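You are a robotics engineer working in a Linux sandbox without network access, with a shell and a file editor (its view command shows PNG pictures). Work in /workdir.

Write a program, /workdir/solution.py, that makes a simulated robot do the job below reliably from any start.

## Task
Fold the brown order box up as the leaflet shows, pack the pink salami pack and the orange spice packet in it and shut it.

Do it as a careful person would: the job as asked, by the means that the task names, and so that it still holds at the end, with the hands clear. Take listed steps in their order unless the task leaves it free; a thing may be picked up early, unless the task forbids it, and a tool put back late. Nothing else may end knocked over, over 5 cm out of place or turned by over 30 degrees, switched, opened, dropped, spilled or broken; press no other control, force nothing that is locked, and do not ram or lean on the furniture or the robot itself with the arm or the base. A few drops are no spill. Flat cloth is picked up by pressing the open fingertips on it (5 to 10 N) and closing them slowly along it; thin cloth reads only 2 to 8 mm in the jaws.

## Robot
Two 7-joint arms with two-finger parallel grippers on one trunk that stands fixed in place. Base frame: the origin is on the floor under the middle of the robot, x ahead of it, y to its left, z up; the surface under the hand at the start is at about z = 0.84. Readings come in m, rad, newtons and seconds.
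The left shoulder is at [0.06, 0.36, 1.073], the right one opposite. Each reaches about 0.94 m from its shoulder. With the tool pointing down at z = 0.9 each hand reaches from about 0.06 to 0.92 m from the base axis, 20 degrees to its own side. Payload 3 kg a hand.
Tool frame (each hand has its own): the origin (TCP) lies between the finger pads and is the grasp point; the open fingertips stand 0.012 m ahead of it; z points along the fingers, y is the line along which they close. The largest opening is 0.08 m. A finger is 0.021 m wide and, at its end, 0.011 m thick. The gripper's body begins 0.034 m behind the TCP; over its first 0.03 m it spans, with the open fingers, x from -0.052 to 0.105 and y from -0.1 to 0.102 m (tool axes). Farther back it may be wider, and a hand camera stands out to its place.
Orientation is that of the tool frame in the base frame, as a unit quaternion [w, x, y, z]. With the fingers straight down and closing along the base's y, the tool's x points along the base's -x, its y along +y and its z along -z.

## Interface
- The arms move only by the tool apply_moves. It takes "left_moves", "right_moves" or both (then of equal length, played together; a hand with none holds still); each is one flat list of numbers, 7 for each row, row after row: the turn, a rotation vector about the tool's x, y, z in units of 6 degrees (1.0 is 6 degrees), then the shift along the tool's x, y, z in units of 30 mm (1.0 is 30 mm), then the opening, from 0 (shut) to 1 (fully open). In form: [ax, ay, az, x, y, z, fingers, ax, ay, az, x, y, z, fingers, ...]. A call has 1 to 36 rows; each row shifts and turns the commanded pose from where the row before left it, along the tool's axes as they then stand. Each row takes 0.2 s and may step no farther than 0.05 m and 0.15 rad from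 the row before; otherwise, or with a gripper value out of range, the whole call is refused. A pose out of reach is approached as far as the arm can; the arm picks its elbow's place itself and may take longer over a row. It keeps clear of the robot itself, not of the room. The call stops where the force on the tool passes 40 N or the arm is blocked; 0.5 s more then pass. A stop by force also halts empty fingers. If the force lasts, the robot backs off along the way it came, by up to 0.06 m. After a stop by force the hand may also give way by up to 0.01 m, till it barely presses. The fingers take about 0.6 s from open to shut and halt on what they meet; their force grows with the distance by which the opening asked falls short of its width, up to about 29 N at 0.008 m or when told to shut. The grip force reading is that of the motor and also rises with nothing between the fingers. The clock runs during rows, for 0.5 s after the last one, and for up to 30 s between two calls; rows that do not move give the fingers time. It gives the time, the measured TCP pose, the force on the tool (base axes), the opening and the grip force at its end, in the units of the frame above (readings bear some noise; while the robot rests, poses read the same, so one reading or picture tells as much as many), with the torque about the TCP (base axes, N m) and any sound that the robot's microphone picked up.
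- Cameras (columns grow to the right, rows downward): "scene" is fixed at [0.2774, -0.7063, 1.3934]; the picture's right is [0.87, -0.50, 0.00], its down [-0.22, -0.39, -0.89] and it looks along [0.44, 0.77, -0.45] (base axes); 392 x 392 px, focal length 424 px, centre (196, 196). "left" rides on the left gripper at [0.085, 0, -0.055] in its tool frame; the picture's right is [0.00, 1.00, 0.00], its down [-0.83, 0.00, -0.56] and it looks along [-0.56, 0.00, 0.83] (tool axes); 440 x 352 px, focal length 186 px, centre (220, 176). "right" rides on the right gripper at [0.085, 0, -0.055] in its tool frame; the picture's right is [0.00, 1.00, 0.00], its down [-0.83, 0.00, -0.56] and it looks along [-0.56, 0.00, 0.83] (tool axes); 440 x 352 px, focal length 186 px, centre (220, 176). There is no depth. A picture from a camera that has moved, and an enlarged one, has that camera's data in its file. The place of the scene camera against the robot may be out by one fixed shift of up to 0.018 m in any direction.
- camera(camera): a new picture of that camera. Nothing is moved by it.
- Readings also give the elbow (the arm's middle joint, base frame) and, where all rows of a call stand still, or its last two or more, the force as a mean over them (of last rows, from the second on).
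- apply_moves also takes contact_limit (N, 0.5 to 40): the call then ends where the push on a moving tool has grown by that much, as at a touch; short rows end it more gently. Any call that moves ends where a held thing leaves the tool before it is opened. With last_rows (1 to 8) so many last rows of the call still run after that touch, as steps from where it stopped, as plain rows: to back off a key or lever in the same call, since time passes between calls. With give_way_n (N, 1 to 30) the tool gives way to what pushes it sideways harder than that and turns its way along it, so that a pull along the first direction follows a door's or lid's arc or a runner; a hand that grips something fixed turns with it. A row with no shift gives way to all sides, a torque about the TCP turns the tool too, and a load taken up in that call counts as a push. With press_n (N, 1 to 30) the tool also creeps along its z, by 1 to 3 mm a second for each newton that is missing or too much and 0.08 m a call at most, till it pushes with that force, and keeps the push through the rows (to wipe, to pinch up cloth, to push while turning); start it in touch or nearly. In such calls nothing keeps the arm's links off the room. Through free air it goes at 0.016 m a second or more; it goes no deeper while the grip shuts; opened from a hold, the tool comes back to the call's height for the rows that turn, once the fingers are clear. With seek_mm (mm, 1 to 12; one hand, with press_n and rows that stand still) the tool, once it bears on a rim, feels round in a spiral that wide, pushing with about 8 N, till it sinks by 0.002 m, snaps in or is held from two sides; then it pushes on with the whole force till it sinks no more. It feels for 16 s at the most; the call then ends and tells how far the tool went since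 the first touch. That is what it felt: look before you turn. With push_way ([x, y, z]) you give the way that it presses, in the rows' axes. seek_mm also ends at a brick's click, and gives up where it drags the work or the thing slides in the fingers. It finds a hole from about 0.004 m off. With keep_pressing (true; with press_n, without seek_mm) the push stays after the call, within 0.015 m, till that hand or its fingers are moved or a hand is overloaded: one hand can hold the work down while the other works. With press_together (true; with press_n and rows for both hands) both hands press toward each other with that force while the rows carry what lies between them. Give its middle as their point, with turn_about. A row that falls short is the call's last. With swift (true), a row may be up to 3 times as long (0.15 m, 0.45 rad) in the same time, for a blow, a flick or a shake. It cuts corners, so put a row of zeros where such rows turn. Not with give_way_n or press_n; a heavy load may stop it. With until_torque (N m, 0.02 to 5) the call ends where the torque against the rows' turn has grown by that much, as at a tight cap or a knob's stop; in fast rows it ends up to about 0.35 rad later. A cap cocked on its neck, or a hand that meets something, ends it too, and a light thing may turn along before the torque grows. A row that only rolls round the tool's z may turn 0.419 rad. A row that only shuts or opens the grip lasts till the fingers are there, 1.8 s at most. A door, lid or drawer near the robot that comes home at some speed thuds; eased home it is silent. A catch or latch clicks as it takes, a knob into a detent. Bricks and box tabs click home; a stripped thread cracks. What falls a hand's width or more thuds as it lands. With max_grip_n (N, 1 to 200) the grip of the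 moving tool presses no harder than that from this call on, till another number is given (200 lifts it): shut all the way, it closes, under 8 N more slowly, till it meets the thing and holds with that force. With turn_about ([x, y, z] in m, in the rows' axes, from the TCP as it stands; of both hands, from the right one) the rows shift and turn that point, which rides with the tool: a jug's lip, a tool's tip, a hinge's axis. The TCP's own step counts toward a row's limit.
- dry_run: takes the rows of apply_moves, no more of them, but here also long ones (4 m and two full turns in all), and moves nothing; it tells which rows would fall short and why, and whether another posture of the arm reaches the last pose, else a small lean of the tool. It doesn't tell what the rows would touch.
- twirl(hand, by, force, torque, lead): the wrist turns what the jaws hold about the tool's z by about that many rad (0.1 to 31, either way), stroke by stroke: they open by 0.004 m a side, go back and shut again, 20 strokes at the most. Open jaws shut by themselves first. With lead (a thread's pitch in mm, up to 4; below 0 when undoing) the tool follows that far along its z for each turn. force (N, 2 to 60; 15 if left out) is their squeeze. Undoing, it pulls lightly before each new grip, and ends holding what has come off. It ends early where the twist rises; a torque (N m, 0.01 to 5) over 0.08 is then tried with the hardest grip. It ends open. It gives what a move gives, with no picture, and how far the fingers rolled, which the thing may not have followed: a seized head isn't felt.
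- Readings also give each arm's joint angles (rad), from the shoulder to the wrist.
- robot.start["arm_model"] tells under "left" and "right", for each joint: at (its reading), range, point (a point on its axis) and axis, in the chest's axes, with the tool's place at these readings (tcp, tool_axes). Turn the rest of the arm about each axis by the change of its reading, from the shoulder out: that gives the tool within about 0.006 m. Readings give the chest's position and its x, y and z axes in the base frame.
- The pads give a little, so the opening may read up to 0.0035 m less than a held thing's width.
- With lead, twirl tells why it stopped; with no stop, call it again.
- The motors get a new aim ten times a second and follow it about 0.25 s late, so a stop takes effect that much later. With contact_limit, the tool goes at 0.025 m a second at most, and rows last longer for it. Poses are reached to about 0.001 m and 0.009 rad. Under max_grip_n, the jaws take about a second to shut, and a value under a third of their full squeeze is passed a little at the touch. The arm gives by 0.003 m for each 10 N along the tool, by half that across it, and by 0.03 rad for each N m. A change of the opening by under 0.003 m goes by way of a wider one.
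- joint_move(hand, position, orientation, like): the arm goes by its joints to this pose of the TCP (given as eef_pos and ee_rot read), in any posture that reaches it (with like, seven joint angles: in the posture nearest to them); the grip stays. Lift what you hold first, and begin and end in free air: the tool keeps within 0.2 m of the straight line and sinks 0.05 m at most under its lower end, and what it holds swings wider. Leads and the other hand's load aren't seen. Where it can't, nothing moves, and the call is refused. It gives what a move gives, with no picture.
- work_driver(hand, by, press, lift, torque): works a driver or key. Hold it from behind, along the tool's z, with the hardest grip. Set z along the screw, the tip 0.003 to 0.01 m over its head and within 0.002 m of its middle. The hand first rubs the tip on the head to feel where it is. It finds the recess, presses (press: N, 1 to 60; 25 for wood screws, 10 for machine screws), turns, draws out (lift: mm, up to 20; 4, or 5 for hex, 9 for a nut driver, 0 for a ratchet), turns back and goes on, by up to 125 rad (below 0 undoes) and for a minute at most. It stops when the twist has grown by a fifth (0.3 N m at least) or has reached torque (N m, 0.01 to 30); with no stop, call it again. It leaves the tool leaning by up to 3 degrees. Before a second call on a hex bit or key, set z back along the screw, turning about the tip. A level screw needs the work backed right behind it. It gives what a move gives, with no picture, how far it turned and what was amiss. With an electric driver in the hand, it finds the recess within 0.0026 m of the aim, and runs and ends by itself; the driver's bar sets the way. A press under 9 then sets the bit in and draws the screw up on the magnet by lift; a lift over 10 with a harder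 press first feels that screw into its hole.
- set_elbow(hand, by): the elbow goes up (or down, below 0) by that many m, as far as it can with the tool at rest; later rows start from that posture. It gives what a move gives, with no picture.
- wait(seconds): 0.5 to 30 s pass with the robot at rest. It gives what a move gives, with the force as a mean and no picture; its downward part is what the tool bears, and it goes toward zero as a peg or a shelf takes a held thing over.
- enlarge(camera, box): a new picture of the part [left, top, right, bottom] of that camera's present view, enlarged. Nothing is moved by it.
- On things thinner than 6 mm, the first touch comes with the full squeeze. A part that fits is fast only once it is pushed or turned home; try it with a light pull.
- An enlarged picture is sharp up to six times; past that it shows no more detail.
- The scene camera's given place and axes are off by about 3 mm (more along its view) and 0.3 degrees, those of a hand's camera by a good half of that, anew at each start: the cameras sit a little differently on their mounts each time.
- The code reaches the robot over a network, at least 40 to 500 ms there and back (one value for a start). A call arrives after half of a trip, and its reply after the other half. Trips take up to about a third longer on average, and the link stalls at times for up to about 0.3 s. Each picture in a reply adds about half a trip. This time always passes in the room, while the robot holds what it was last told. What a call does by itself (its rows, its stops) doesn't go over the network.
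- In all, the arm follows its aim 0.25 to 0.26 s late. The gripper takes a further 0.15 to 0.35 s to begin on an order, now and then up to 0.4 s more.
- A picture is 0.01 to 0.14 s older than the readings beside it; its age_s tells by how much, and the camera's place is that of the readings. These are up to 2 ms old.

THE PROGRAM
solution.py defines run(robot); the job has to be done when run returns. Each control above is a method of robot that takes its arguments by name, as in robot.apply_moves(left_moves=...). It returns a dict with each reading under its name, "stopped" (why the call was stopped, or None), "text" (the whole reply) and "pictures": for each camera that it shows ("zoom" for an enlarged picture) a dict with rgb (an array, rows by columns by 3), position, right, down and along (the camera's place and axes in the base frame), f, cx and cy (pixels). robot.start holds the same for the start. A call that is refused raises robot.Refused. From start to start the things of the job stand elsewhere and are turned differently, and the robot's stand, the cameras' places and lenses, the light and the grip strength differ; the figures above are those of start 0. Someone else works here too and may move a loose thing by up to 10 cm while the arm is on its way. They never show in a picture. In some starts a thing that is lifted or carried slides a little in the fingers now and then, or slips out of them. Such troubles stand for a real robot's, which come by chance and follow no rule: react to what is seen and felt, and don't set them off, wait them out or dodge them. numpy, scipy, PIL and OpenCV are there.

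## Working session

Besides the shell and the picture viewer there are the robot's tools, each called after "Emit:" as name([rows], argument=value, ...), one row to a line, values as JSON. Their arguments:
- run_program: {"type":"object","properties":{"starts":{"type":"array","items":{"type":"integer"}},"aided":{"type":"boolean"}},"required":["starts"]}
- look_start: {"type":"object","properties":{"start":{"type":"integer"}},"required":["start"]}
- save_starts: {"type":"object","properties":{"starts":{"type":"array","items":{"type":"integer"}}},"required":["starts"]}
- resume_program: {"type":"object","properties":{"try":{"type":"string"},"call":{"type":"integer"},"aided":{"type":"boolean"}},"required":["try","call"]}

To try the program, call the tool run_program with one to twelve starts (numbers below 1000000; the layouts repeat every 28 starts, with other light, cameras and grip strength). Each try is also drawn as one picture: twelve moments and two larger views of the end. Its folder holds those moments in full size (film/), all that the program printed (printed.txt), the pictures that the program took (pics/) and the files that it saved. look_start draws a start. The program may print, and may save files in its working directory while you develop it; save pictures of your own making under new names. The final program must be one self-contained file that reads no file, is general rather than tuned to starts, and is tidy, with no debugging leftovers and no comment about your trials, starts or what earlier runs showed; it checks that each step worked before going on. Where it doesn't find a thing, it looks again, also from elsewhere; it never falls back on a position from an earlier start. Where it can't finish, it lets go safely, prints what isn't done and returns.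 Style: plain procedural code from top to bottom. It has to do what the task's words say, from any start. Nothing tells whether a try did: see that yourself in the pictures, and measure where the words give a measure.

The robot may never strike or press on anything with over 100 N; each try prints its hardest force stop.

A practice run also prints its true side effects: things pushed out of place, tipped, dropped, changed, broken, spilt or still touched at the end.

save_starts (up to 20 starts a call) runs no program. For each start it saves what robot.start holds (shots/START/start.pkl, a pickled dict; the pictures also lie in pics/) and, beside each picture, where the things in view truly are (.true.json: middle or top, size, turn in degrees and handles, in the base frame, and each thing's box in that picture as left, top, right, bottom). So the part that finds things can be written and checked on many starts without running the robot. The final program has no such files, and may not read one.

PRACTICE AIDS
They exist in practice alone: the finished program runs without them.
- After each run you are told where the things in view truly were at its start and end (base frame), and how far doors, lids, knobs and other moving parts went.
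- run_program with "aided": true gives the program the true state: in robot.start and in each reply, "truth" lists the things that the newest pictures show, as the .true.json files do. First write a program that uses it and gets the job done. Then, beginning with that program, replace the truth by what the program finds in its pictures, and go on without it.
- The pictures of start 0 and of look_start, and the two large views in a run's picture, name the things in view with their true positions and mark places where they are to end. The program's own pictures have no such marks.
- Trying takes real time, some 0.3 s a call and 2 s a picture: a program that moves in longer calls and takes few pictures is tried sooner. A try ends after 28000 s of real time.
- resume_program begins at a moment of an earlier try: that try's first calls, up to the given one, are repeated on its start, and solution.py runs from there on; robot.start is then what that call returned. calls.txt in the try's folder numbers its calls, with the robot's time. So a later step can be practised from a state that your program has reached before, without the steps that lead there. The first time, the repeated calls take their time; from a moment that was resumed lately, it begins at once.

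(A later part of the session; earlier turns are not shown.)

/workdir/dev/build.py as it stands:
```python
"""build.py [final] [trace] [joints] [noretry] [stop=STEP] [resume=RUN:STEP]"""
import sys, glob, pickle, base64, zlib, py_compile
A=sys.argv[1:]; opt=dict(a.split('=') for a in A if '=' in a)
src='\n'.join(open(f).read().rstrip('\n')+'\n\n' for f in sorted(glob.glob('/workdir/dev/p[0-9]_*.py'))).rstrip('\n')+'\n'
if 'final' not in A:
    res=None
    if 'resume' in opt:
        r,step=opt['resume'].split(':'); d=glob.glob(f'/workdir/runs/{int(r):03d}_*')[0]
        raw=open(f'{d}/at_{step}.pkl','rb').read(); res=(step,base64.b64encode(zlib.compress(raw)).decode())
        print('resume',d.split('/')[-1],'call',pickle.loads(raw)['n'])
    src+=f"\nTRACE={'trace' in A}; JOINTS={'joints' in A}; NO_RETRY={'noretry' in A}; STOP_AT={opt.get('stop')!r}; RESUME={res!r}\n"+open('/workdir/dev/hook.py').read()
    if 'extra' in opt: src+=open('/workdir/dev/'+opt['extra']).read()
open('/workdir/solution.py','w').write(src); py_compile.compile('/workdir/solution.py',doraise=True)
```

```bash
cd /workdir; grep -n "" runs/058_start14/log.txt | sed -n 1,200p | cut -c1-230 | tail -110
```

```text
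15: 221 fold_front_wall:873 R 147,0,31.9 F0,-0,1 w63.7 q-0.1,0.6,0.8,2.0,-0.1,0.4,-1.0 | FW=45 BW=64 L=6 LBE=-1 RBE=-1 | box -1,-1,0
16: 223 fold_front_wall:874 R 138,1,12.7 F-0,-0,0 w63.7 q-0.1,0.7,0.7,2.0,-0.1,0.4,-1.0 | FW=45 BW=64 L=6 LBE=-1 RBE=-1 | box -1,-1,0
17: 225 bear_down:463 R 138,1,6.9 F2,-4,21 w63.7 q-0.1,0.7,0.7,2.0,-0.1,0.4,-1.0 | FW=45 BW=64 L=6 LBE=-1 RBE=-1 RWT=1 | box -1,-1,0
18: 227 fold_front_wall:878 L -37,-108,39.6 F0,1,-0 w0.2 q-0.2,0.0,0.5,2.6,-0.0,0.5,0.3 | FW=45 BW=64 LBE=-1 RBE=-1 RWT=2 | box -1,-1,0
19: 229 fold_front_wall:880 L -36,-25,41.0 F-0,-3,2 w0.2 q-0.2,0.2,0.4,2.3,-0.2,0.6,0.4 | FW=127 BW=64 L=6 LBE=-1 RBE=-1 RWT=2 | box -1,3,-1
20: 231 fold_front_wall:880 L -36,-14,32.2 F0,-7,12 w0.2 q-0.1,0.3,0.4,2.3,-0.2,0.6,0.4 | FW=142 BW=64 L=6 LFE=-8 LBE=-1 RFE=-8 RBE=-1 RWT=2 | box -1,5,-2
21: 233 fold_front_wall:880 L -36,-8,27.5 F-3,-14,28 w0.2 q-0.2,0.3,0.4,2.3,-0.2,0.6,0.4 | FW=149 BW=64 L=6 LFE=-24 LBE=-1 RFE=-24 RBE=-1 RWT=2 | box -1,7,-2
22: 235 fold_front_wall:880 L -36,-25,41.2 F-0,-1,1 w0.2 q-0.2,0.2,0.5,2.3,-0.2,0.6,0.4 | FW=123 BW=64 LFE=-11 LBE=-1 RFE=-11 RBE=-1 RWT=2 | box -1,7,-2
23: 237 fold_front_wall:880 L -35,-66,50.1 F-0,-0,0 w0.2 q-0.2,0.1,0.5,2.5,-0.1,0.6,0.4 | FW=82 BW=64 LFE=-11 LBE=-1 RFE=-11 RBE=-1 RWT=2 | box -1,7,-2
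24: 239 fold_front_wall:881 L -116,-85,120.8 F-0,0,-0 w0.2 q-0.3,-0.2,0.4,2.6,0.1,0.8,0.1 | FW=82 BW=64 LFE=-11 RFE=-11 RBE=-1 RWT=2 | box -1,7,-2
25: 241 ease_off:468 R 139,2,7.0 F-0,2,6 w63.7 q-0.1,0.7,0.7,2.0,-0.1,0.4,-1.0 | FW=82 BW=64 LFE=-11 RFE=-11 RBE=-1 | box -0,5,-2
26: 243 fold_front_wall:883 R 159,2,84.2 F1,1,-1 w63.7 q-0.2,0.5,0.8,2.0,-0.0,0.5,-1.0 | FW=82 L=6 LFE=-11 RFE=-11 RBE=-1 | box -0,5,-2
27: 245 go_near:500 L -175,20,348.9 F-1,-0,1 w79.9 q-0.1,-0.1,0.0,1.8,0.4,1.4,-1.8 | FW=82 BW=64 L=6 RFE=-11 RBE=-1 | box -0,5,-2
28: 248 go_near:500 R 178,21,348.3 F-0,0,-1 w79.5 q-0.4,0.2,1.0,1.6,0.1,1.2,-1.0 | L=6 LFE=-11 LBE=-1 RFE=-11 RBE=-1 | box 0,5,-2
29: FIT12 lr 585,179,-92.4 FW=83 BW=64 L=6 LFE=-10 RFE=-12 cov0.95 mis0.15 0.7s || err 0.9,0.0,-0.4 
30:== build_right_side call 251 t=245.6 real 580s
31: 252 hold_front_wall:894 L -79,-57,77.8 F1,0,1 w32.5 q-0.0,0.0,0.1,2.5,0.9,0.8,-2.3 | FW=82 BW=64 L=6 LFE=-11 LBE=-1 RFE=-11 | box 0,-1,0
32: 254 hold_front_wall:895 L -53,-52,41.8 F-0,-1,1 w32.5 q0.0,0.1,0.1,2.4,1.0,0.7,-2.4 | FW=82 BW=64 L=6 LFE=-11 LBE=-1 RFE=-11 RBE=-1 | box 0,-1,0
33: 256 pinch:472 L -54,-52,41.9 F0,0,0 w2.4 q0.0,0.1,0.1,2.5,1.0,0.7,-2.4 | FW=83 BW=64 L=6 LFE=-11 LBE=-1 RFE=-11 RBE=-1 | box 0,-1,-1
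34: 258 hold_front_wall:897 L -54,-50,42.2 F-0,-0,0 w2.4 q0.0,0.2,0.1,2.4,0.9,0.7,-2.3 | FW=88 BW=64 L=6 LFE=-11 LBE=-1 RFE=-11 RBE=-1 | box -1,-1,-1
35: 260 bear_down:463 L -54,-49,42.2 F1,-1,11 w2.4 q0.0,0.2,0.1,2.4,0.9,0.7,-2.3 | FW=88 BW=64 L=6 LFE=-11 LBE=-1 RFE=-11 RBE=-1 | box 0,-1,-1
36: 262 go_near:500 R 176,20,348.9 F0,-0,0 w79.5 q-0.4,0.2,1.0,1.6,0.1,1.2,-1.0 | FW=88 BW=64 L=6 LFE=-11 LBE=-1 RFE=-11 RBE=-1 | box 0,-1,-1
37: FIT13 r 586,179,-92.3 FW=87 BW=64 L=7 TF=-2 LFE=-10 RFE=-10 cov0.92 mis0.21 0.2s || err 1.7,0.4,0.7 
38: 266 fold_back_ear:922 R 180,100,67.4 F1,-0,0 w79.5 q0.1,0.6,0.4,1.9,-0.3,0.2,-0.1 | FW=88 BW=64 LFE=-11 LBE=-1 RBE=-1 | box 0,-2,-1
39: 268 fold_back_ear:923 R 167,113,32.8 F1,1,0 w79.5 q0.1,0.7,0.4,1.8,-0.3,0.2,-0.1 | FW=88 BW=62 LFE=-11 LBE=-1 RBE=-1 | box 0,-1,0
40: 270 fold_back_ear:924 R 162,37,46.2 F1,0,-0 w79.4 q0.7,0.5,-0.0,1.9,-0.3,0.5,0.8 | FW=88 BW=71 LFE=-11 LBE=-1 RFE=-11 RBE=53 | box -0,-1,0
41: 272 fold_back_ear:926 R 104,48,42.9 F1,1,1 w64.2 q0.7,0.6,-0.0,1.7,-0.3,0.6,0.9 | FW=88 BW=51 LFE=-11 LBE=-1 RFE=-11 RBE=143 | box -0,-1,0
42: 274 fold_back_ear:927 R 136,48,44.5 F-2,1,3 w64.7 q0.7,0.6,-0.0,1.8,-0.3,0.6,0.9 | FW=88 BW=43 LFE=-11 LBE=-1 RFE=-11 RBE=92 | box -0,-1,0
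43: 276 fold_back_ear:928 R 150,32,100.6 F0,0,0 w64.7 q0.7,0.4,-0.0,1.9,-0.3,0.7,0.9 | FW=88 BW=50 LFE=-11 LBE=-1 RFE=-11 RBE=72 | box -0,-1,0
44: 278 fold_front_ear:936 R 138,-72,36.3 F-0,-1,0 w48.6 q0.6,0.4,0.1,2.0,-0.1,0.7,0.8 | FW=88 BW=51 LFE=-11 LBE=-1 RFE=-11 RBE=72 | box 0,-1,0
45: 280 fold_front_ear:937 R 98,-29,36.2 F1,2,1 w48.3 q0.7,0.6,0.1,1.8,-0.1,0.8,0.8 | FW=88 BW=52 LFE=-11 LBE=-1 RFE=166 RBE=72 | box -2,-0,0
46: 282 fold_front_ear:938 R 129,-29,35.9 F1,0,1 w48.3 q0.6,0.5,0.1,1.9,-0.1,0.8,0.8 | FW=88 BW=52 LFE=-11 LBE=-1 RFE=106 RBE=72 | box -1,-1,-1
47: 284 fold_front_ear:939 R 166,-23,69.5 F1,-1,0 w48.6 q0.6,0.4,0.1,1.9,-0.0,0.8,0.7 | FW=88 BW=52 LFE=-11 LBE=-1 RFE=86 RBE=72 | box -1,-0,-1
48: 286 go_near:500 R 176,20,348.1 F0,-0,1 w80.2 q0.3,0.2,0.3,1.6,0.3,1.2,-1.1 | FW=88 BW=52 L=6 LFE=-11 LBE=-1 RFE=86 RBE=72 | box -1,-0,-1
49: FIT14 r 587,180,-92.2 FW=87 BW=52 L=6 LFE=-10 RFE=86 RBE=72 cov0.92 mis0.20 0.5s || err 1.7,0.3,0.8 
50: 290 lift_side:950 R 237,-24,60.5 F-1,-0,-0 w0.0 q0.5,0.3,0.1,2.1,-0.1,0.7,0.6 | FW=88 BW=52 LFE=-11 LBE=-1 RFE=86 | box 0,-2,-1
51: 292 lift_side:951 R 236,-24,7.3 F-0,0,0 w0.0 q0.5,0.4,0.1,2.1,-0.1,0.6,0.6 | FW=88 BW=52 LFE=-11 LBE=-1 RFE=86 | box 0,-2,-1
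52: 294 lift_side:952 R 236,-24,2.4 F-0,-1,-0 w0.0 q0.5,0.4,0.1,2.1,-0.1,0.6,0.6 | FW=88 BW=52 LFE=-11 LBE=-1 RFE=86 | box 0,-2,-1
53: 296 lift_side:952 R 235,-23,1.0 F-0,1,1 w0.0 q0.5,0.4,0.1,2.1,-0.1,0.6,0.6 | FW=88 BW=52 LFE=-11 LBE=-1 RFE=86 | box 0,-2,-1
54: 298 lift_edge:745 R 225,-23,0.6 F3,0,-0 w0.0 q0.5,0.4,0.1,2.1,-0.1,0.6,0.7 | FW=88 BW=52 LFE=-11 LBE=-1 RFE=86 | box 0,-2,0
55: 300 lift_edge:745 R 225,-23,0.3 F6,0,-0 w0.0 q0.5,0.4,0.1,2.1,-0.1,0.6,0.7 | FW=88 BW=52 LFE=-11 LBE=-1 RFE=86 | box -0,-2,0
56: 302 lift_edge:748 R 222,-23,19.4 F4,-0,1 w0.0 q0.5,0.4,0.1,2.1,-0.1,0.7,0.7 | FW=88 BW=52 LFE=-11 LBE=-1 RFE=86 RBE=72 ROW=4 RWT=5 RIW=5 | box -1,-2,0
57: 304 lift_edge:748 R 213,-23,40.0 F5,-0,1 w0.0 q0.5,0.4,0.1,2.1,-0.1,0.7,0.7 | FW=88 BW=52 LFE=-11 LBE=-1 RFE=86 RBE=72 ROW=4 RWT=16 RIW=15 | box -1,-2,0
58: 306 lift_edge:748 R 199,-23,53.6 F2,1,1 w0.0 q0.5,0.4,0.1,2.0,-0.1,0.7,0.7 | FW=88 BW=52 LFE=-11 LBE=-1 RFE=86 RBE=72 ROW=1 RWT=37 RIW=16 | box -1,-2,0
59: 308 lift_side:954 R 215,-23,32.8 F6,-1,4 w0.0 q0.5,0.4,0.1,2.1,-0.1,0.7,0.7 | FW=88 BW=52 LFE=-11 LBE=-1 RFE=86 RBE=72 RWT=23 RIW=8 | box -1,-2,0
60: 310 lift_side:955 R 228,-24,31.2 F0,-1,0 w0.0 q0.5,0.4,0.1,2.1,-0.1,0.7,0.6 | FW=87 BW=52 LFE=-11 LBE=-1 RFE=86 RWT=15 RIW=3 | box -1,-2,0
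61: 312 raise_side:963 R 175,-22,20.1 F1,-1,-0 w79.7 q0.3,0.4,0.3,2.1,0.4,0.4,0.3 | FW=87 BW=52 LFE=-11 LBE=-1 RFE=86 RBE=72 RWT=15 RIW=3 | box -1,-2,0
62: 314 raise_side:965 R 65,-22,119.3 F-1,0,1 w40.2 q0.5,0.4,0.3,1.8,0.2,0.7,0.6 | FW=88 BW=52 LFE=-11 LBE=-1 RFE=87 RBE=78 ROW=74 RWT=30 RIW=10 | box -0,-2,0
63: 316 raise_side:967 R 21,-22,79.1 F1,-1,2 w40.2 q0.5,0.6,0.3,1.7,0.2,0.6,0.6 | FW=88 BW=52 L=6 LFE=-11 LBE=-1 RFE=90 RBE=90 ROW=90 RWT=71 RIW=14 | box 0,-2,0
64: 318 raise_side:968 R 141,-23,107.1 F1,-0,-0 w40.2 q0.4,0.3,0.3,2.0,0.3,0.6,0.4 | FW=88 BW=52 LFE=-11 LBE=-1 RFE=86 RBE=72 ROW=45 RWT=34 RIW=4 | box 0,-2,-1
65: 320 go_near:500 R 176,21,348.3 F-1,1,-1 w80.1 q0.1,0.2,0.4,1.6,0.3,1.2,-1.1 | FW=88 BW=52 L=6 LFE=-11 LBE=-1 RFE=86 RBE=72 ROW=45 | box 0,-2,-1
66: FIT15 r 588,180,-92.1 FW=87 BW=52 L=5 LFE=-10 RFE=86 RBE=72 ROW=36 RWT=32 cov0.92 mis0.25 0.5s || err 1.8,-0.3,0.9 ROW-8
67: 324 roll_side:981 R 221,-11,93.3 F-0,1,1 w64.2 q0.3,0.3,0.3,2.1,-0.3,0.6,0.8 | FW=88 BW=52 LFE=-11 LBE=-1 RFE=86 RBE=72 ROW=45 RWT=34 RIW=4 | box -0,-2,-1
68: 326 roll_side:982 R 76,-11,53.7 F0,0,4 w31.8 q0.5,0.6,0.2,1.7,-0.4,0.7,1.0 | FW=88 BW=52 LFE=-11 LBE=-1 RFE=90 RBE=93 ROW=90 RWT=86 RIW=34 | box 0,-2,-1
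69: 328 roll_side:984 R 79,-12,26.5 F-1,1,1 w24.1 q0.5,0.6,0.2,1.8,-0.4,0.7,1.1 | FW=88 BW=53 LFE=-11 LBE=-1 RFE=89 RBE=89 ROW=89 RWT=86 RIW=74 | box 1,-2,-1
70: 330 roll_side:985 R 85,-11,27.4 F2,-1,4 w8.5 q0.5,0.6,0.2,1.8,-0.4,0.7,1.0 | FW=87 BW=53 LFE=-11 LBE=-1 RFE=90 RBE=90 ROW=90 RWT=70 RIW=110 | box 0,-2,0
71: 332 roll_side:986 R 85,-11,27.4 F3,-0,5 w8.5 q0.5,0.6,0.2,1.8,-0.4,0.7,1.0 | FW=87 BW=53 LFE=-11 LBE=-1 RFE=90 RBE=90 ROW=90 RWT=70 RIW=110 | box 0,-2,0
72: 334 ease_off:468 L -54,-51,41.7 F-1,2,0 w2.4 q0.0,0.2,0.1,2.4,0.9,0.7,-2.3 | FW=87 BW=53 LFE=-11 LBE=-1 RFE=89 RBE=89 ROW=90 RWT=70 RIW=110 | box -1,-2,0
73: 336 release:904 L -54,-51,40.2 F-0,0,1 w47.6 q0.0,0.2,0.1,2.4,0.9,0.7,-2.3 | FW=88 BW=53 LFE=-11 LBE=-1 RFE=89 RBE=89 ROW=90 RWT=70 RIW=110 | box -1,-2,0
74: 338 release:905 L -88,-53,90.5 F-0,1,1 w47.6 q-0.0,0.0,0.0,2.4,0.8,0.9,-2.2 | FW=88 BW=53 LFE=-11 LBE=-1 RFE=90 RBE=89 ROW=90 RWT=70 RIW=110 | box -1,-2,0
75: 340 go_near:500 L -177,20,348.6 F-0,-0,0 w79.5 q-0.1,-0.0,-0.0,1.8,0.4,1.5,-1.8 | FW=87 BW=53 L=6 LFE=-11 LBE=-1 RFE=89 RBE=89 ROW=90 RWT=70 RIW=110 | box -1,-2,0
76: FIT16 l 587,180,-92.0 FW=87 BW=53 L=6 TF=-1 LFE=-10 RFE=86 RBE=72 ROW=91 RWT=69 RIW=110 cov0.92 mis0.15 0.3s || err 1.2,-0.4,0.0 RFE-4 RBE-17
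77: 344 stand_back_wall:999 L -41,156,161.2 F-0,0,0 w47.5 q0.0,0.5,0.1,1.6,0.3,1.1,-1.6 | FW=87 BW=53 L=6 LFE=-11 LBE=-1 RFE=89 RBE=89 RWT=70 RIW=110 | box -0,-1,-0
78: 346 stand_back_wall:1000 L -41,14,192.8 F2,1,-1 w48.0 q0.0,0.0,0.1,2.1,0.4,1.0,-1.7 | FW=87 BW=76 L=23 TF=4 LFE=-11 LBE=-1 RFE=90 RBE=90 RWT=70 RIW=110 | box -1,-2,1
79: 348 click_home:1006 R 84,-11,27.5 F1,-1,5 w9.3 q0.5,0.6,0.2,1.8,-0.4,0.7,1.0 | FW=87 BW=76 L=22 TF=4 LFE=-11 LBE=-1 RFE=90 RBE=89 RWT=70 RIW=110 | box -1,-2,1
80: 350 click_home:1009 R 84,-10,26.1 F2,-0,10 w9.5 q0.5,0.6,0.2,1.8,-0.4,0.7,1.0 | FW=87 BW=76 L=22 TF=4 LFE=-11 LBE=-1 RFE=90 RBE=90 RWT=70 RIW=110 | box -2,-3,1
81: 352 click_home:1009 R 84,-10,23.1 F3,-2,18 w9.6 q0.5,0.6,0.2,1.8,-0.4,0.7,1.0 | FW=84 BW=76 L=22 TF=4 LFE=-11 LBE=-1 RFE=90 RBE=90 RWT=71 RIW=109 | box -2,-4,2
82: 354 click_home:1009 R 83,-10,21.6 F5,-4,29 w10.0 q0.5,0.6,0.2,1.8,-0.4,0.7,1.0 | FW=84 BW=75 L=23 TF=4 LFE=-11 LBE=-1 RFE=90 RBE=90 RWT=77 RIW=103 | box -3,-4,2
83: 356 click_home:1009 R 82,-10,21.4 F4,-2,30 w10.0 q0.5,0.6,0.2,1.8,-0.4,0.7,1.0 | FW=84 BW=75 L=23 TF=4 LFE=-11 LBE=-1 RFE=90 RBE=90 RWT=80 RIW=101 | box -3,-4,2 !! ['heard: click']
84: 358 build_side:1055 L -41,62,189.1 F0,-0,-0 w47.6 q0.0,0.2,0.1,1.9,0.4,1.0,-1.7 | FW=84 BW=74 L=10 TF=2 LFE=-11 LBE=-1 RWT=81 RIW=99 | box -3,-4,2
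85: 360 ease_off:468 R 83,-10,22.7 F-0,1,11 w10.0 q0.5,0.6,0.2,1.8,-0.4,0.7,1.0 | FW=84 BW=74 L=10 TF=2 LFE=-11 LBE=-1 RWT=82 RIW=98 | box -2,-0,1 tilt 2
86: 362 build_side:1057 R 84,-11,24.0 F0,0,1 w25.1 q0.5,0.6,0.2,1.8,-0.4,0.7,1.0 | FW=84 BW=74 L=10 TF=2 LFE=-11 LBE=-1 RWT=82 RIW=97 | box -2,-0,-0 tilt 2
87: 364 hold_side_wall:1018 R 87,-13,24.6 F0,0,0 w25.1 q0.5,0.7,0.3,1.7,-0.3,0.8,0.9 | FW=84 BW=74 L=10 TF=1 LFE=-11 LBE=-1 RWT=82 RIW=97 | box -0,-0,-0
88: 366 hold_side_wall:1019 R 87,-13,18.7 F1,-1,4 w25.1 q0.5,0.7,0.3,1.7,-0.3,0.8,0.9 | FW=84 BW=74 L=10 TF=1 LFE=-11 LBE=-1 RWT=82 RIW=97 | box -0,-0,-0
89: 368 hold_side_wall:1020 R 85,-12,16.9 F4,-6,22 w25.1 q0.5,0.7,0.3,1.7,-0.3,0.8,0.9 | FW=84 BW=74 L=10 TF=1 LFE=-11 LBE=-1 RWT=86 | box -0,-0,-0
90: 370 hold_side_wall:1021 R 85,-12,17.1 F2,-5,24 w8.9 q0.5,0.7,0.3,1.7,-0.3,0.8,0.9 | FW=84 BW=74 L=10 TF=1 LFE=-11 LBE=-1 | box -0,1,-0
91: 372 bear_down:463 R 85,-12,17.1 F-1,-3,17 w8.9 q0.5,0.7,0.3,1.7,-0.3,0.8,0.9 | FW=84 BW=73 L=10 TF=1 LFE=-11 LBE=-1 | box -0,1,-0
92: 374 open_lid_wide:1067 L -45,66,188.4 F-0,-0,-0 w47.6 q0.0,0.2,0.1,1.9,0.4,1.0,-1.7 | FW=84 BW=73 L=10 TF=1 LFE=-11 LBE=-1 | box 0,1,-0
93: 376 open_lid_wide:1069 L -46,150,151.1 F0,-1,0 w47.6 q0.0,0.5,0.1,1.6,0.3,1.1,-1.7 | FW=84 BW=59 L=4 LFE=-11 LBE=-1 | box 0,2,-1
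94: 378 open_lid_wide:1069 L -49,178,53.2 F-4,7,3 w48.2 q0.0,0.7,0.1,1.5,0.3,0.9,-1.7 | FW=84 BW=55 L=-59 TF=58 LFE=-11 LBE=-1 | box 1,-1,1
95: 380 open_lid_wide:1069 L -46,136,165.2 F-1,1,1 w47.4 q0.0,0.4,0.1,1.6,0.3,1.1,-1.6 | FW=84 BW=56 L=-11 TF=29 LFE=-11 LBE=-1 | box 1,-0,-0
96: 382 open_lid_wide:1070 L -195,74,204.5 F-0,1,1 w47.6 q-0.2,0.2,0.1,1.8,0.4,1.2,-1.9 | FW=84 BW=58 L=-22 LFE=-11 LBE=-1 | box 0,0,-0
97: 384 ease_off:468 R 86,-13,17.3 F-1,-0,5 w8.9 q0.5,0.7,0.3,1.7,-0.3,0.8,0.9 | FW=84 BW=58 L=-22 LFE=-11 LBE=-1 | box 1,0,-0
98: 386 release:904 R 86,-13,18.3 F0,-0,2 w29.8 q0.5,0.7,0.3,1.7,-0.3,0.8,0.9 | FW=84 BW=58 L=-22 LFE=-11 LBE=-1 | box 1,0,-0
99: 388 release:905 R 88,-14,74.2 F-0,-1,-0 w29.8 q0.5,0.6,0.3,1.7,-0.2,0.9,0.9 | FW=84 BW=58 L=-22 TF=27 LFE=-11 LBE=-1 | box 1,-0,-0
100: 390 go_near:500 L -177,19,348.2 F1,-0,0 w79.6 q-0.2,-0.0,0.0,1.8,0.4,1.4,-1.8 | FW=84 BW=58 L=-22 TF=27 LFE=-11 LBE=-1 | box 1,0,-0
101: 393 go_near:500 R 175,18,348.3 F0,-0,1 w79.7 q-0.0,0.2,0.6,1.6,0.2,1.2,-1.1 | L=-22 TF=27 LFE=-11 LBE=-1 | box 1,0,-0
102: FIT17 lr 588,179,-91.7 FW=84 BW=83 L=-56 TF=-1 LFE=-10 cov0.94 mis0.23 0.8s || err 1.9,0.3,0.3 L-35 TF-28
103:== build_left_side call 396 t=391.3 real 1227s
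104: 397 hold_front_wall:894 R 71,-56,79.4 F0,-0,0 w32.3 q0.2,0.5,0.6,2.1,0.2,0.3,-1.1 | FW=84 BW=58 L=-22 TF=27 LFE=-11 LBE=-1 | box 0,-2,-0
105: 399 hold_front_wall:895 R 49,-51,40.4 F0,0,1 w32.3 q0.3,0.6,0.5,2.0,0.1,0.2,-1.0 | FW=84 BW=58 L=-22 LFE=-11 LBE=-1 | box 0,-2,-0
106: 401 pinch:472 R 49,-51,39.7 F0,0,-0 w2.9 q0.3,0.6,0.5,2.0,0.1,0.2,-1.0 | FW=84 BW=58 L=-22 LFE=-11 LBE=-1 | box 0,-1,-0
107: 403 hold_front_wall:897 R 50,-48,41.1 F-0,1,0 w2.9 q0.2,0.6,0.6,2.0,0.2,0.3,-1.0 | FW=87 BW=58 L=-22 LFE=-11 LBE=-1 | box 1,-0,-0 tilt 1
108: 405 bear_down:463 R 50,-48,40.0 F1,-2,11 w2.9 q0.2,0.6,0.6,2.0,0.1,0.3,-1.0 | FW=88 BW=58 L=-22 LFE=-11 LBE=-1 | box 0,0,-0
109: 407 go_near:500 L -177,21,348.4 F-0,-1,-0 w79.6 q-0.2,-0.0,0.0,1.8,0.4,1.5,-1.8 | FW=88 BW=58 L=-22 LFE=-11 LBE=-1 | box 0,0,-0
110: FIT18 l 589,182,-91.9 FW=88 BW=84 L=-57 TF=-1 LFE=-10 cov0.93 mis0.20 0.2s || err 0.6,2.6,0.1 BW+26 L-34
111: 411 fold_back_ear:922 L -179,91,76.1 F1,1,0 w79.6 q-0.1,0.3,0.1,2.1,0.5,0.5,-1.2 | FW=88 BW=58 LFE=-11 LBE=-1 | box 3,-0,-0
112: 413 fold_back_ear:923 L -169,101,38.4 F1,-0,-1 w79.6 q-0.1,0.4,0.1,2.1,0.5,0.5,-1.3 | FW=88 BW=58 LFE=-11 LBE=-1 | box 3,-0,-0
113: 415 fold_back_ear:924 L -162,24,39.5 F-0,0,0 w79.6 q0.3,0.3,-0.2,2.3,0.2,0.5,-0.2 | FW=88 BW=58 LFE=-11 LBE=-1 | box 3,-0,-0
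114: 417 fold_back_ear:926 L -106,31,40.9 F-1,0,-0 w63.6 q0.4,0.3,-0.2,2.3,0.1,0.5,0.0 | FW=88 BW=58 LFE=-11 LBE=-1 | box 3,-0,-0
115: 419 fold_back_ear:927 L -137,31,41.1 F-1,0,-0 w63.6 q0.3,0.3,-0.2,2.3,0.1,0.5,-0.1 | FW=88 BW=58 LFE=-11 LBE=-1 | box 3,-0,-0
116: 421 fold_back_ear:928 L -150,23,100.4 F-0,-0,-0 w63.6 q0.3,0.1,-0.3,2.3,0.1,0.6,-0.0 | FW=88 BW=58 LFE=-11 LBE=-1 | box 3,-0,-0
117: 423 fold_front_ear:936 L -140,-71,37.5 F0,1,-1 w47.3 q0.3,0.1,-0.2,2.5,0.0,0.5,0.0 | FW=88 BW=58 LFE=-11 LBE=-1 | box 3,-0,-0
118: 425 fold_front_ear:937 L -99,-26,38.1 F-0,1,1 w47.4 q0.4,0.2,-0.2,2.4,0.1,0.6,0.1 | FW=88 BW=58 LFE=158 LBE=-1 | box 3,-0,1
119: 427 fold_front_ear:938 L -129,-27,37.3 F-1,1,0 w47.4 q0.3,0.2,-0.2,2.4,0.1,0.6,0.0 | FW=88 BW=58 LFE=91 LBE=-1 | box 3,-0,-0
120: 429 fold_front_ear:939 L -167,-21,71.0 F0,-0,-1 w47.7 q0.3,0.1,-0.3,2.3,0.1,0.7,-0.1 | FW=88 BW=58 LFE=83 LBE=-1 | box 3,0,-0
121: 431 go_near:500 L -175,20,348.5 F-0,-0,0 w79.5 q0.2,0.0,-0.3,1.7,0.4,1.5,-1.8 | FW=88 BW=58 L=-22 LFE=83 LBE=-1 | box 3,0,-0
122: FIT19 l 595,180,-89.9 FW=85 BW=75 L=-50 TF=1 LFE=86 LBE=-11 cov0.93 mis0.17 0.6s || err 5.8,0.7,2.1 FW-3 BW+17 L-27 LFE+3 LBE-10
123:PRINT build_left_side: the ears do not stay folded in
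124:== end call 434 t=426.5 real 1410s
```

```bash
cd /workdir; cat dev/steps.py | sed -n 60,125p; nproc; free -g
```

```text
    go(robot,h,Q(52,92,.5),Q(100,102,.5),Q(160,100,.5),step=.012); look(robot); show('let go',[h])
VS=-15
def side_roll(robot,s,h,lean=10,VS=-15):
    T=tool(-90,lean=lean); sy=ysign(T,[-s,0,0]); n='L' if s<0 else 'R'
    I=lambda a,z,g=.8:pose(s*a,VS,z,T,g,(0,40*g*sy,12))
    go(robot,h,back_off(here(h),0,40),I(190,135),I(190,94),step=.03)
    go(robot,h,*[I(*w) for w in ((150,94,.8),(110,97,.8),(75,92,.8),(63,78,.8),(61,60,.8),(61,60,.6),(61,58,.4),(61,52,.4))],step=.008); look(robot); show(' roll',[h])
    go(robot,h,I(62,40,.38),I(64,28,.35),I(68,26,.3),step=.006); look(robot); show(' down',[h])
    go(robot,h,pose(s*85,VS,26,T,0),n=5,max_grip_n=200); look(robot); show('squeezed'); log(S[h]['gf']); qs(h)
def back_up(robot,G):
    C['left']=meas('left'); go(robot,'left',shift('left',0,0,0)); grip(robot,'left',.6); look(robot); show('L open')
    go(robot,'left',back_off(here('left'),50),shift('left',-60,0,190),step=.04); look(robot); show('L up',['left'])
    T=tool(180,lean=20); sy=ysign(T,[0,1,0])
    Q=lambda a,r=204,g=.6,d=0:pose(-45,46.4+r*cs(a)[0]+d,1.5+r*cs(a)[1],T,g,(0,40*g*sy,0))
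    go(robot,'left',Q(75,260),Q(54,240,d=0),Q(54,204,d=22),step=.04); look(robot); show('behind',['left']); qs('left')
    for a0,a in ((54,70),(70,85),(85,90),(90,93)):
        play(robot,left=[Q(t,203) for t in np.linspace(a0,a,7)]); look(robot); show('  %d'%a,['left'])
def click(robot,s,h):
    T=tool(-90,lean=10)
    play(robot,**{h:[here(h)]*4},max_grip_n=5); look(robot); show('eased',[h])
    for f in (12,20,30):
        pplay(robot,h,[here(h)]*7,f,[0,0,-1]); look(robot); show('press %d'%f,[h])
def front_over(robot):
    H=tool(180,lean=25)
    go(robot,'left',pose(-135,0,90,H,.8),pose(-135,0,30,H,.8),step=.04); hold(robot,'left',-135,0,H,.8,(9,0,12),24); qs('left')
    play(robot,right=[front_pose(1,a,0) for a in (80,72,64,58)]); grip(robot,'right',.5); go(robot,'right',back_off(here('right'),40)); look(robot); show('released',['right']); qs('right')
    T=tool(-90); P=lambda a,r=50,d=0:pose(25,-46.4-r*cs(a)[0]-1.5*cs(a)[1]-d,1.5+r*cs(a)[1]-1.5*cs(a)[0],T,0,(-9,0,12))
    go(robot,'right',shift('right',0,0,40),P(75,120,30),P(52,50,20),step=.03); look(robot); show('before',['right']); qs('right')
    for a0,a in ((52,100),(100,130),(130,140),(140,150),(150,158),(158,166),(166,130),(130,80)):
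        play(robot,right=[P(t) for t in np.linspace(a0,a,int(abs(a-a0)/5)+3)]); look(robot); show('  %d'%a,['right'])
    go(robot,'right',P(75,50,10),P(85,120,10)); look(robot); show('off')
def front_hold(robot,s,h,lean=30,u=62):
    """hand h pinches the standing front wall at side s and presses it down"""
    p=front_pose(s,85,lean,.4,u=u)
    go(robot,h,back_off(p,60,60),back_off(p,50),step=.04); go(robot,h,p,step=.015); grip(robot,h,0); look(robot); show('pinch'); qs(h)
    go(robot,h,front_pose(s,88,lean,0,u=u)); press(robot,h,12,8); look(robot); true_frame(); show('held')
def hinge(bw): return np.array([0,46.4+61*cs(bw)[0],1.5+61*cs(bw)[1]])
def top_hold(robot,s,h,force=18):
    T=tool(90-90*s,lean=35); P=lambda z,a=90:pose(s*a,-15,z,T,.5,(3,0,12))
    go(robot,h,P(130,130),P(80),step=.04); go(robot,h,P(66),step=.01); press(robot,h,force,8); look(robot); true_frame(); show('top hold',[h]); qs(h)
def lid_wing(robot,s,h,bw,e0):
    H=hinge(bw); out=90-90*s
    T=tool(out,lean=45); sy=ysign(T,[0,1,0])
    Q=lambda a,v,z,g=1,T=T:pose(s*a,v,z,T,g,(0,40*g*sy,12))
    v0=H[1]+67*cs(e0)[0]; z0=H[2]+67*cs(e0)[1]-30
    go(robot,h,Q(170,v0,z0+90),Q(150,v0,z0+10),step=.04); go(robot,h,Q(112,v0,z0),step=.015); look(robot); show('under',[h]); qs(h)
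    play(robot,**{h:[Q(112-8*t,H[1]+14+(v0-H[1]-14)*(1-t),z0+(H[2]+44-z0)*np.sin(t*np.pi/2),1-.6*t) for t in np.linspace(0,1,9)[1:]]}); look(robot); show('upright',[h])
    def Wg(e,th,g=0,be=52,d=37,r=53):
        R=Rx(e)@Ry(-s*th); p=H+Rx(e)@[s*77,r,0]+R@[s*d,0,0]
        return pose(*p,R@Rx(-90)@tool(out,lean=be),g,(0,0,0))
    go(robot,h,Wg(78,0,.3),step=.01); grip(robot,h,0,max_grip_n=200); look(robot); show('pinched',[h]); qs(h)
    for t0,t1 in ((0,.4),(.4,1)):
        play(robot,**{h:[Wg(np.interp(t,(0,.4,1),(78,48,55)),90*t) for t in np.linspace(t0,t1,9)[1:]]}); look(robot); show('  turned',[h]); qs(h)
    T=Ry(s*18)@tool(-90,lean=15); sy=ysign(T,[s,0,0])
    def I(e,th,d=38,r=48,g=.7):
        p=H+Rx(e)@([s*77,r,0]+Ry(-s*th)@[s*d,0,-1.5]); return pose(*p,T,g,(0,40*g*sy,12))
    grip(robot,h,.15); look(robot); show('open',[h])
    for w in ((48,90,30,48,.3),(40,105,32),(28,125,36),(15,145,40),(5,165,41),(0,172,41),(12,150,38),(25,120,35),(32,85,35)):
        go(robot,h,I(*w),step=.006); look(robot); show('  iron %d %d'%w[:2],[h])
    qs(h); go(robot,h,I(35,75,40),I(35,80,80),shift(h,s*80,-30,80)); look(robot); show('wing done')
def lid_tuck(robot,h,bw,e0):
    H=hinge(bw); T=tool(180,lean=10); sy=ysign(T,[0,1,0])
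    Q=lambda e,r=138,g=.6,d=0:pose(*(H+Rx(e)@[-10,r,0]+[0,d+1.5,0]),T,g,(0,40*g*sy,0))
    go(robot,h,Q(60,210),Q(e0,175,d=0),Q(e0-5,144,d=10),step=.04); look(robot); show('behind',[h]); qs(h)
    play(robot,**{h:[Q(e,np.interp(e,(e0,85),(138,132)),np.interp(e,(55,85),(.6,.3))) for e in np.linspace(e0-5,85,11)]}); look(robot); show('raised',[h])
    def K(e,tf,g=0): return pose(*(H+Rx(e)@[-10,89.7,0]+Rx(e+tf)@[0,44,0]),Rx(e+tf-90)@T,g,(0,0,0))
2
               total        used        free      shared  buff/cache   available
Mem:               3           0           3           0           0           3
Swap:              0           0           0
```

```bash
cd /workdir; grep "^==" runs/057_start14/log.txt runs/058_start14/log.txt; ls runs | tail -12; ls runs/058_start14; grep -n "squeezed\|behind\|^  [0-9][0-9]\|eased\|press" runs/047_*/log.txt | cut -c1-260 | tail -14; cat dev/fitlib.py
```

```text
runs/057_start14/log.txt:== survey call 0 t=0 real 0s
runs/057_start14/log.txt:== lay_blank_ready call 40 t=40.0 real 72s
runs/057_start14/log.txt:== calibrate call 102 t=97.4 real 194s
runs/057_start14/log.txt:== raise_back_wall call 124 t=116.2 real 231s
runs/057_start14/log.txt:== fold_front_wall call 193 t=187.4 real 409s
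runs/057_start14/log.txt:== build_right_side call 251 t=248.4 real 556s
runs/057_start14/log.txt:== end call 319 t=314.9 real 880s
runs/058_start14/log.txt:== fold_front_wall call 193 t=187.7 real 394s
runs/058_start14/log.txt:== build_right_side call 251 t=245.6 real 580s
runs/058_start14/log.txt:== build_left_side call 396 t=391.3 real 1227s
runs/058_start14/log.txt:== end call 434 t=426.5 real 1410s
047_start14
048_start14
049_start14
050_start14
051_start14
052_start14
053_start14
054_start14
055_start14
056_start14
057_start14
058_start14
at_build_left_side.pkl
at_build_right_side.pkl
at_fold_front_wall.pkl
calls.txt
film
film.png
fit011.pkl
fit012.pkl
fit013.pkl
fit014.pkl
fit015.pkl
fit016.pkl
fit017.pkl
fit018.pkl
fit019.pkl
log.txt
pics
printed.txt
solution.py
12:  40 t=None R tip[142.9 -22.4  79.3] F[0.9 0.8 1. ] w79.7 | BW=52 FW=88 LBE=-1 LFE=-8 LWT=1 RBE=69 RFE=85 RIW=13 ROW=16 RWT=30 | box [0.  0.4 2. ] yaw -88.0 tilt 0
13:  90 t=None R tip[ 65.1 -21.1 118.3] F[1.2 0.5 0.2] w39.9 | BW=52 FW=88 LBE=-1 LFE=-8 LWT=1 RBE=80 RFE=88 RIW=10 ROW=77 RWT=26 | box [0.  0.4 2. ] yaw -88.0 tilt 0
14:  130 t=None R tip[ 37.9 -21.6 106.4] F[0.6 0.3 0.3] w40.1 | BW=52 FW=88 LBE=-1 LFE=-8 LWT=1 RBE=90 RFE=90 RIW=12 ROW=90 RWT=31 | box [0.  0.4 2. ] yaw -88.0 tilt 0
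15:  170 t=None R tip[ 21.3 -21.6  79.8] F[ 1.  -0.4  0.7] w40.1 | BW=52 FW=88 LBE=-1 LFE=-8 LWT=1 L=3 RBE=90 RFE=90 RIW=13 ROW=90 RWT=71 | box [0.  0.4 2. ] yaw -88.0 tilt 0
19:squeezed t=None L tip[-57.8 -48.6  31.2] F[-1.5 -0.5 13.1] w2.6 R tip[ 85.1 -15.6  27.2] F[ 3.3 -1.3  3.2] w8.7 | BW=53 FW=88 LBE=-1 LFE=-8 LWT=1 RBE=90 RFE=90 RIW=112 ROW=90 RWT=68 | box [-0.  -0.6  1. ] yaw -88.0 tilt 0
24:behind t=None L tip[-40.4 164.6 150.9] F[-1.4 -0.4  0.5] w48.2 | BW=53 FW=88 LBE=-1 L=3 RBE=90 RFE=90 RIW=112 ROW=90 RWT=68 TF=1 | box [-2.   1.4  2. ] yaw -89.0 tilt 0
26:  70 t=None L tip[-40.9  92.3 175.7] F[ 0.9 -0.1 -0.4] w48.3 | BW=66 FW=88 LBE=-1 L=6 RBE=90 RFE=90 RIW=112 ROW=90 RWT=68 TF=1 | box [-2.   0.4  2. ] yaw -89.0 tilt 0
27:  85 t=None L tip[-41.   40.2 187.9] F[-0.3  1.4 -0.6] w48.4 | BW=76 FW=88 LBE=-1 L=13 RBE=90 RFE=90 RIW=112 ROW=90 RWT=68 TF=2 | box [-2.   0.4  2. ] yaw -89.0 tilt 0
28:  90 t=None L tip[-41.   22.4 189.1] F[ 0.4  0.5 -0.3] w48.3 | BW=84 FW=88 LBE=-1 L=10 RBE=90 RFE=90 RIW=112 ROW=90 RWT=68 TF=3 | box [-2.   0.4  2. ] yaw -89.0 tilt 0
29:  93 t=None L tip[-40.7  11.7 189. ] F[-0.1  1.1 -0.7] w48.3 | BW=88 FW=88 LBE=-1 L=9 RBE=90 RFE=90 RIW=112 ROW=90 RWT=68 TF=3 | box [-2.   0.4  2. ] yaw -89.0 tilt 0
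30:eased t=None R tip[ 83.3 -15.5  27.3] F[-0.1 -0.1  3.1] w9.1 | BW=88 FW=88 LBE=-1 L=9 RBE=90 RFE=90 RIW=112 ROW=90 RWT=68 TF=3 | box [-2.   0.4  2. ] yaw -89.0 tilt 0
32:press 12 t=None R tip[ 83.  -15.2  24.8] F[ 2.2 -2.2 10. ] w9.5 | BW=89 FW=86 LBE=-1 L=7 RBE=89 RFE=89 RIW=100 ROW=90 RWT=80 TF=2 | box [-2.   0.4  1. ] yaw -89.0 tilt 0
33:press 20 t=None R tip[ 82.4 -14.7  22. ] F[ 4.1 -2.7 17.7] w9.8 | BW=89 FW=86 LBE=-1 L=7 RBE=89 RFE=89 RIW=99 ROW=90 RWT=80 TF=2 | box [-2.   0.4  1. ] yaw -89.0 tilt 0
34:press 30 t=None R tip[ 82.3 -14.5  21.1] F[ 5.9 -5.6 28.5] w9.8 | BW=89 FW=86 LBE=-1 L=7 RBE=89 RFE=89 RIW=98 ROW=90 RWT=81 TF=2 | box [-3.   0.5  1. ] yaw -89.0 tilt 0
import sys,time,glob,pickle
exec(''.join(open(f).read()+'\n' for f in sorted(glob.glob('/workdir/dev/p[1-2]_*.py'))))
def short(name):
    if isinstance(name, str): return {'front wall': 'FW', 'back wall': 'BW', 'lid': 'L', 'tuck': 'TF'}.get(name, name)
    return 'LR'[name[1] > 0] + {'front ear': 'FE', 'back ear': 'BE', 'wing': 'W', 'outer wall': 'OW', 'wall top': 'WT', 'inner wall': 'IW'}[name[0]]
def load_fit(run,k):
    d=pickle.load(open(glob.glob(f'/workdir/runs/{run:03d}_*/fit{k:03d}.pkl')[0],'rb')) if not isinstance(run,str) else pickle.load(open(run,'rb'))
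    scene.clear();scene.update(d['scene']);state.clear();state.update(d['before']);done.clear();done.update(d['done']);reading.update(d['reading'])
    d['V']=[make_view(p,h) for p,h in d['views']]
    return d
def overlay(d,guess,colour=(0,255,0),sc=2,ims=None):
    out=[]
    for i,(v,(p,h)) in enumerate(zip(d['V'],d['views'])):
        im=cv2.resize(p['rgb'],None,fx=sc,fy=sc,interpolation=cv2.INTER_CUBIC) if ims is None else ims[i]
        if guess:
          for name,(axes,origin) in panel_frames(guess).items():
            o=PANELS[name][3]; c=project(v,np.c_[o,np.full(len(o),1.5)]@axes.T+origin,guess)
            cv2.polylines(im,[np.round(((c+.5)*sc-.5)*8).astype(np.int32)],True,colour,1,cv2.LINE_AA,3)
        out.append(im)
    return out
def save(ims,cols=2,name='/workdir/tmp/a.png',crop=None):
    if crop: ims=[i[crop[1]:crop[3],crop[0]:crop[2]] for i in ims]
    ims=list(ims)
    while len(ims)%cols: ims.append(ims[0]*0)
    cv2.imwrite(name,np.vstack([np.hstack(ims[i:i+cols]) for i in range(0,len(ims),cols)])[...,::-1])
def errs(d,lim=2.5):
    t=d['true'];e=''
    if 'x' in t: e=f"{state['x'] - t['x']:.1f},{state['y'] - t['y']:.1f},{(state['yaw'] - t['yaw'] + 180) % 360 - 180:.1f} "
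    return e+' '.join(f'{short(n)}{state[n] - t[n]:+.0f}' for n in CREASES if n in t and abs(state[n] - t[n]) > lim and n not in done)
```

```bash
cd /workdir; python3 dev/build.py joints noretry stop=build_right_side
```

```text
(no output)
```

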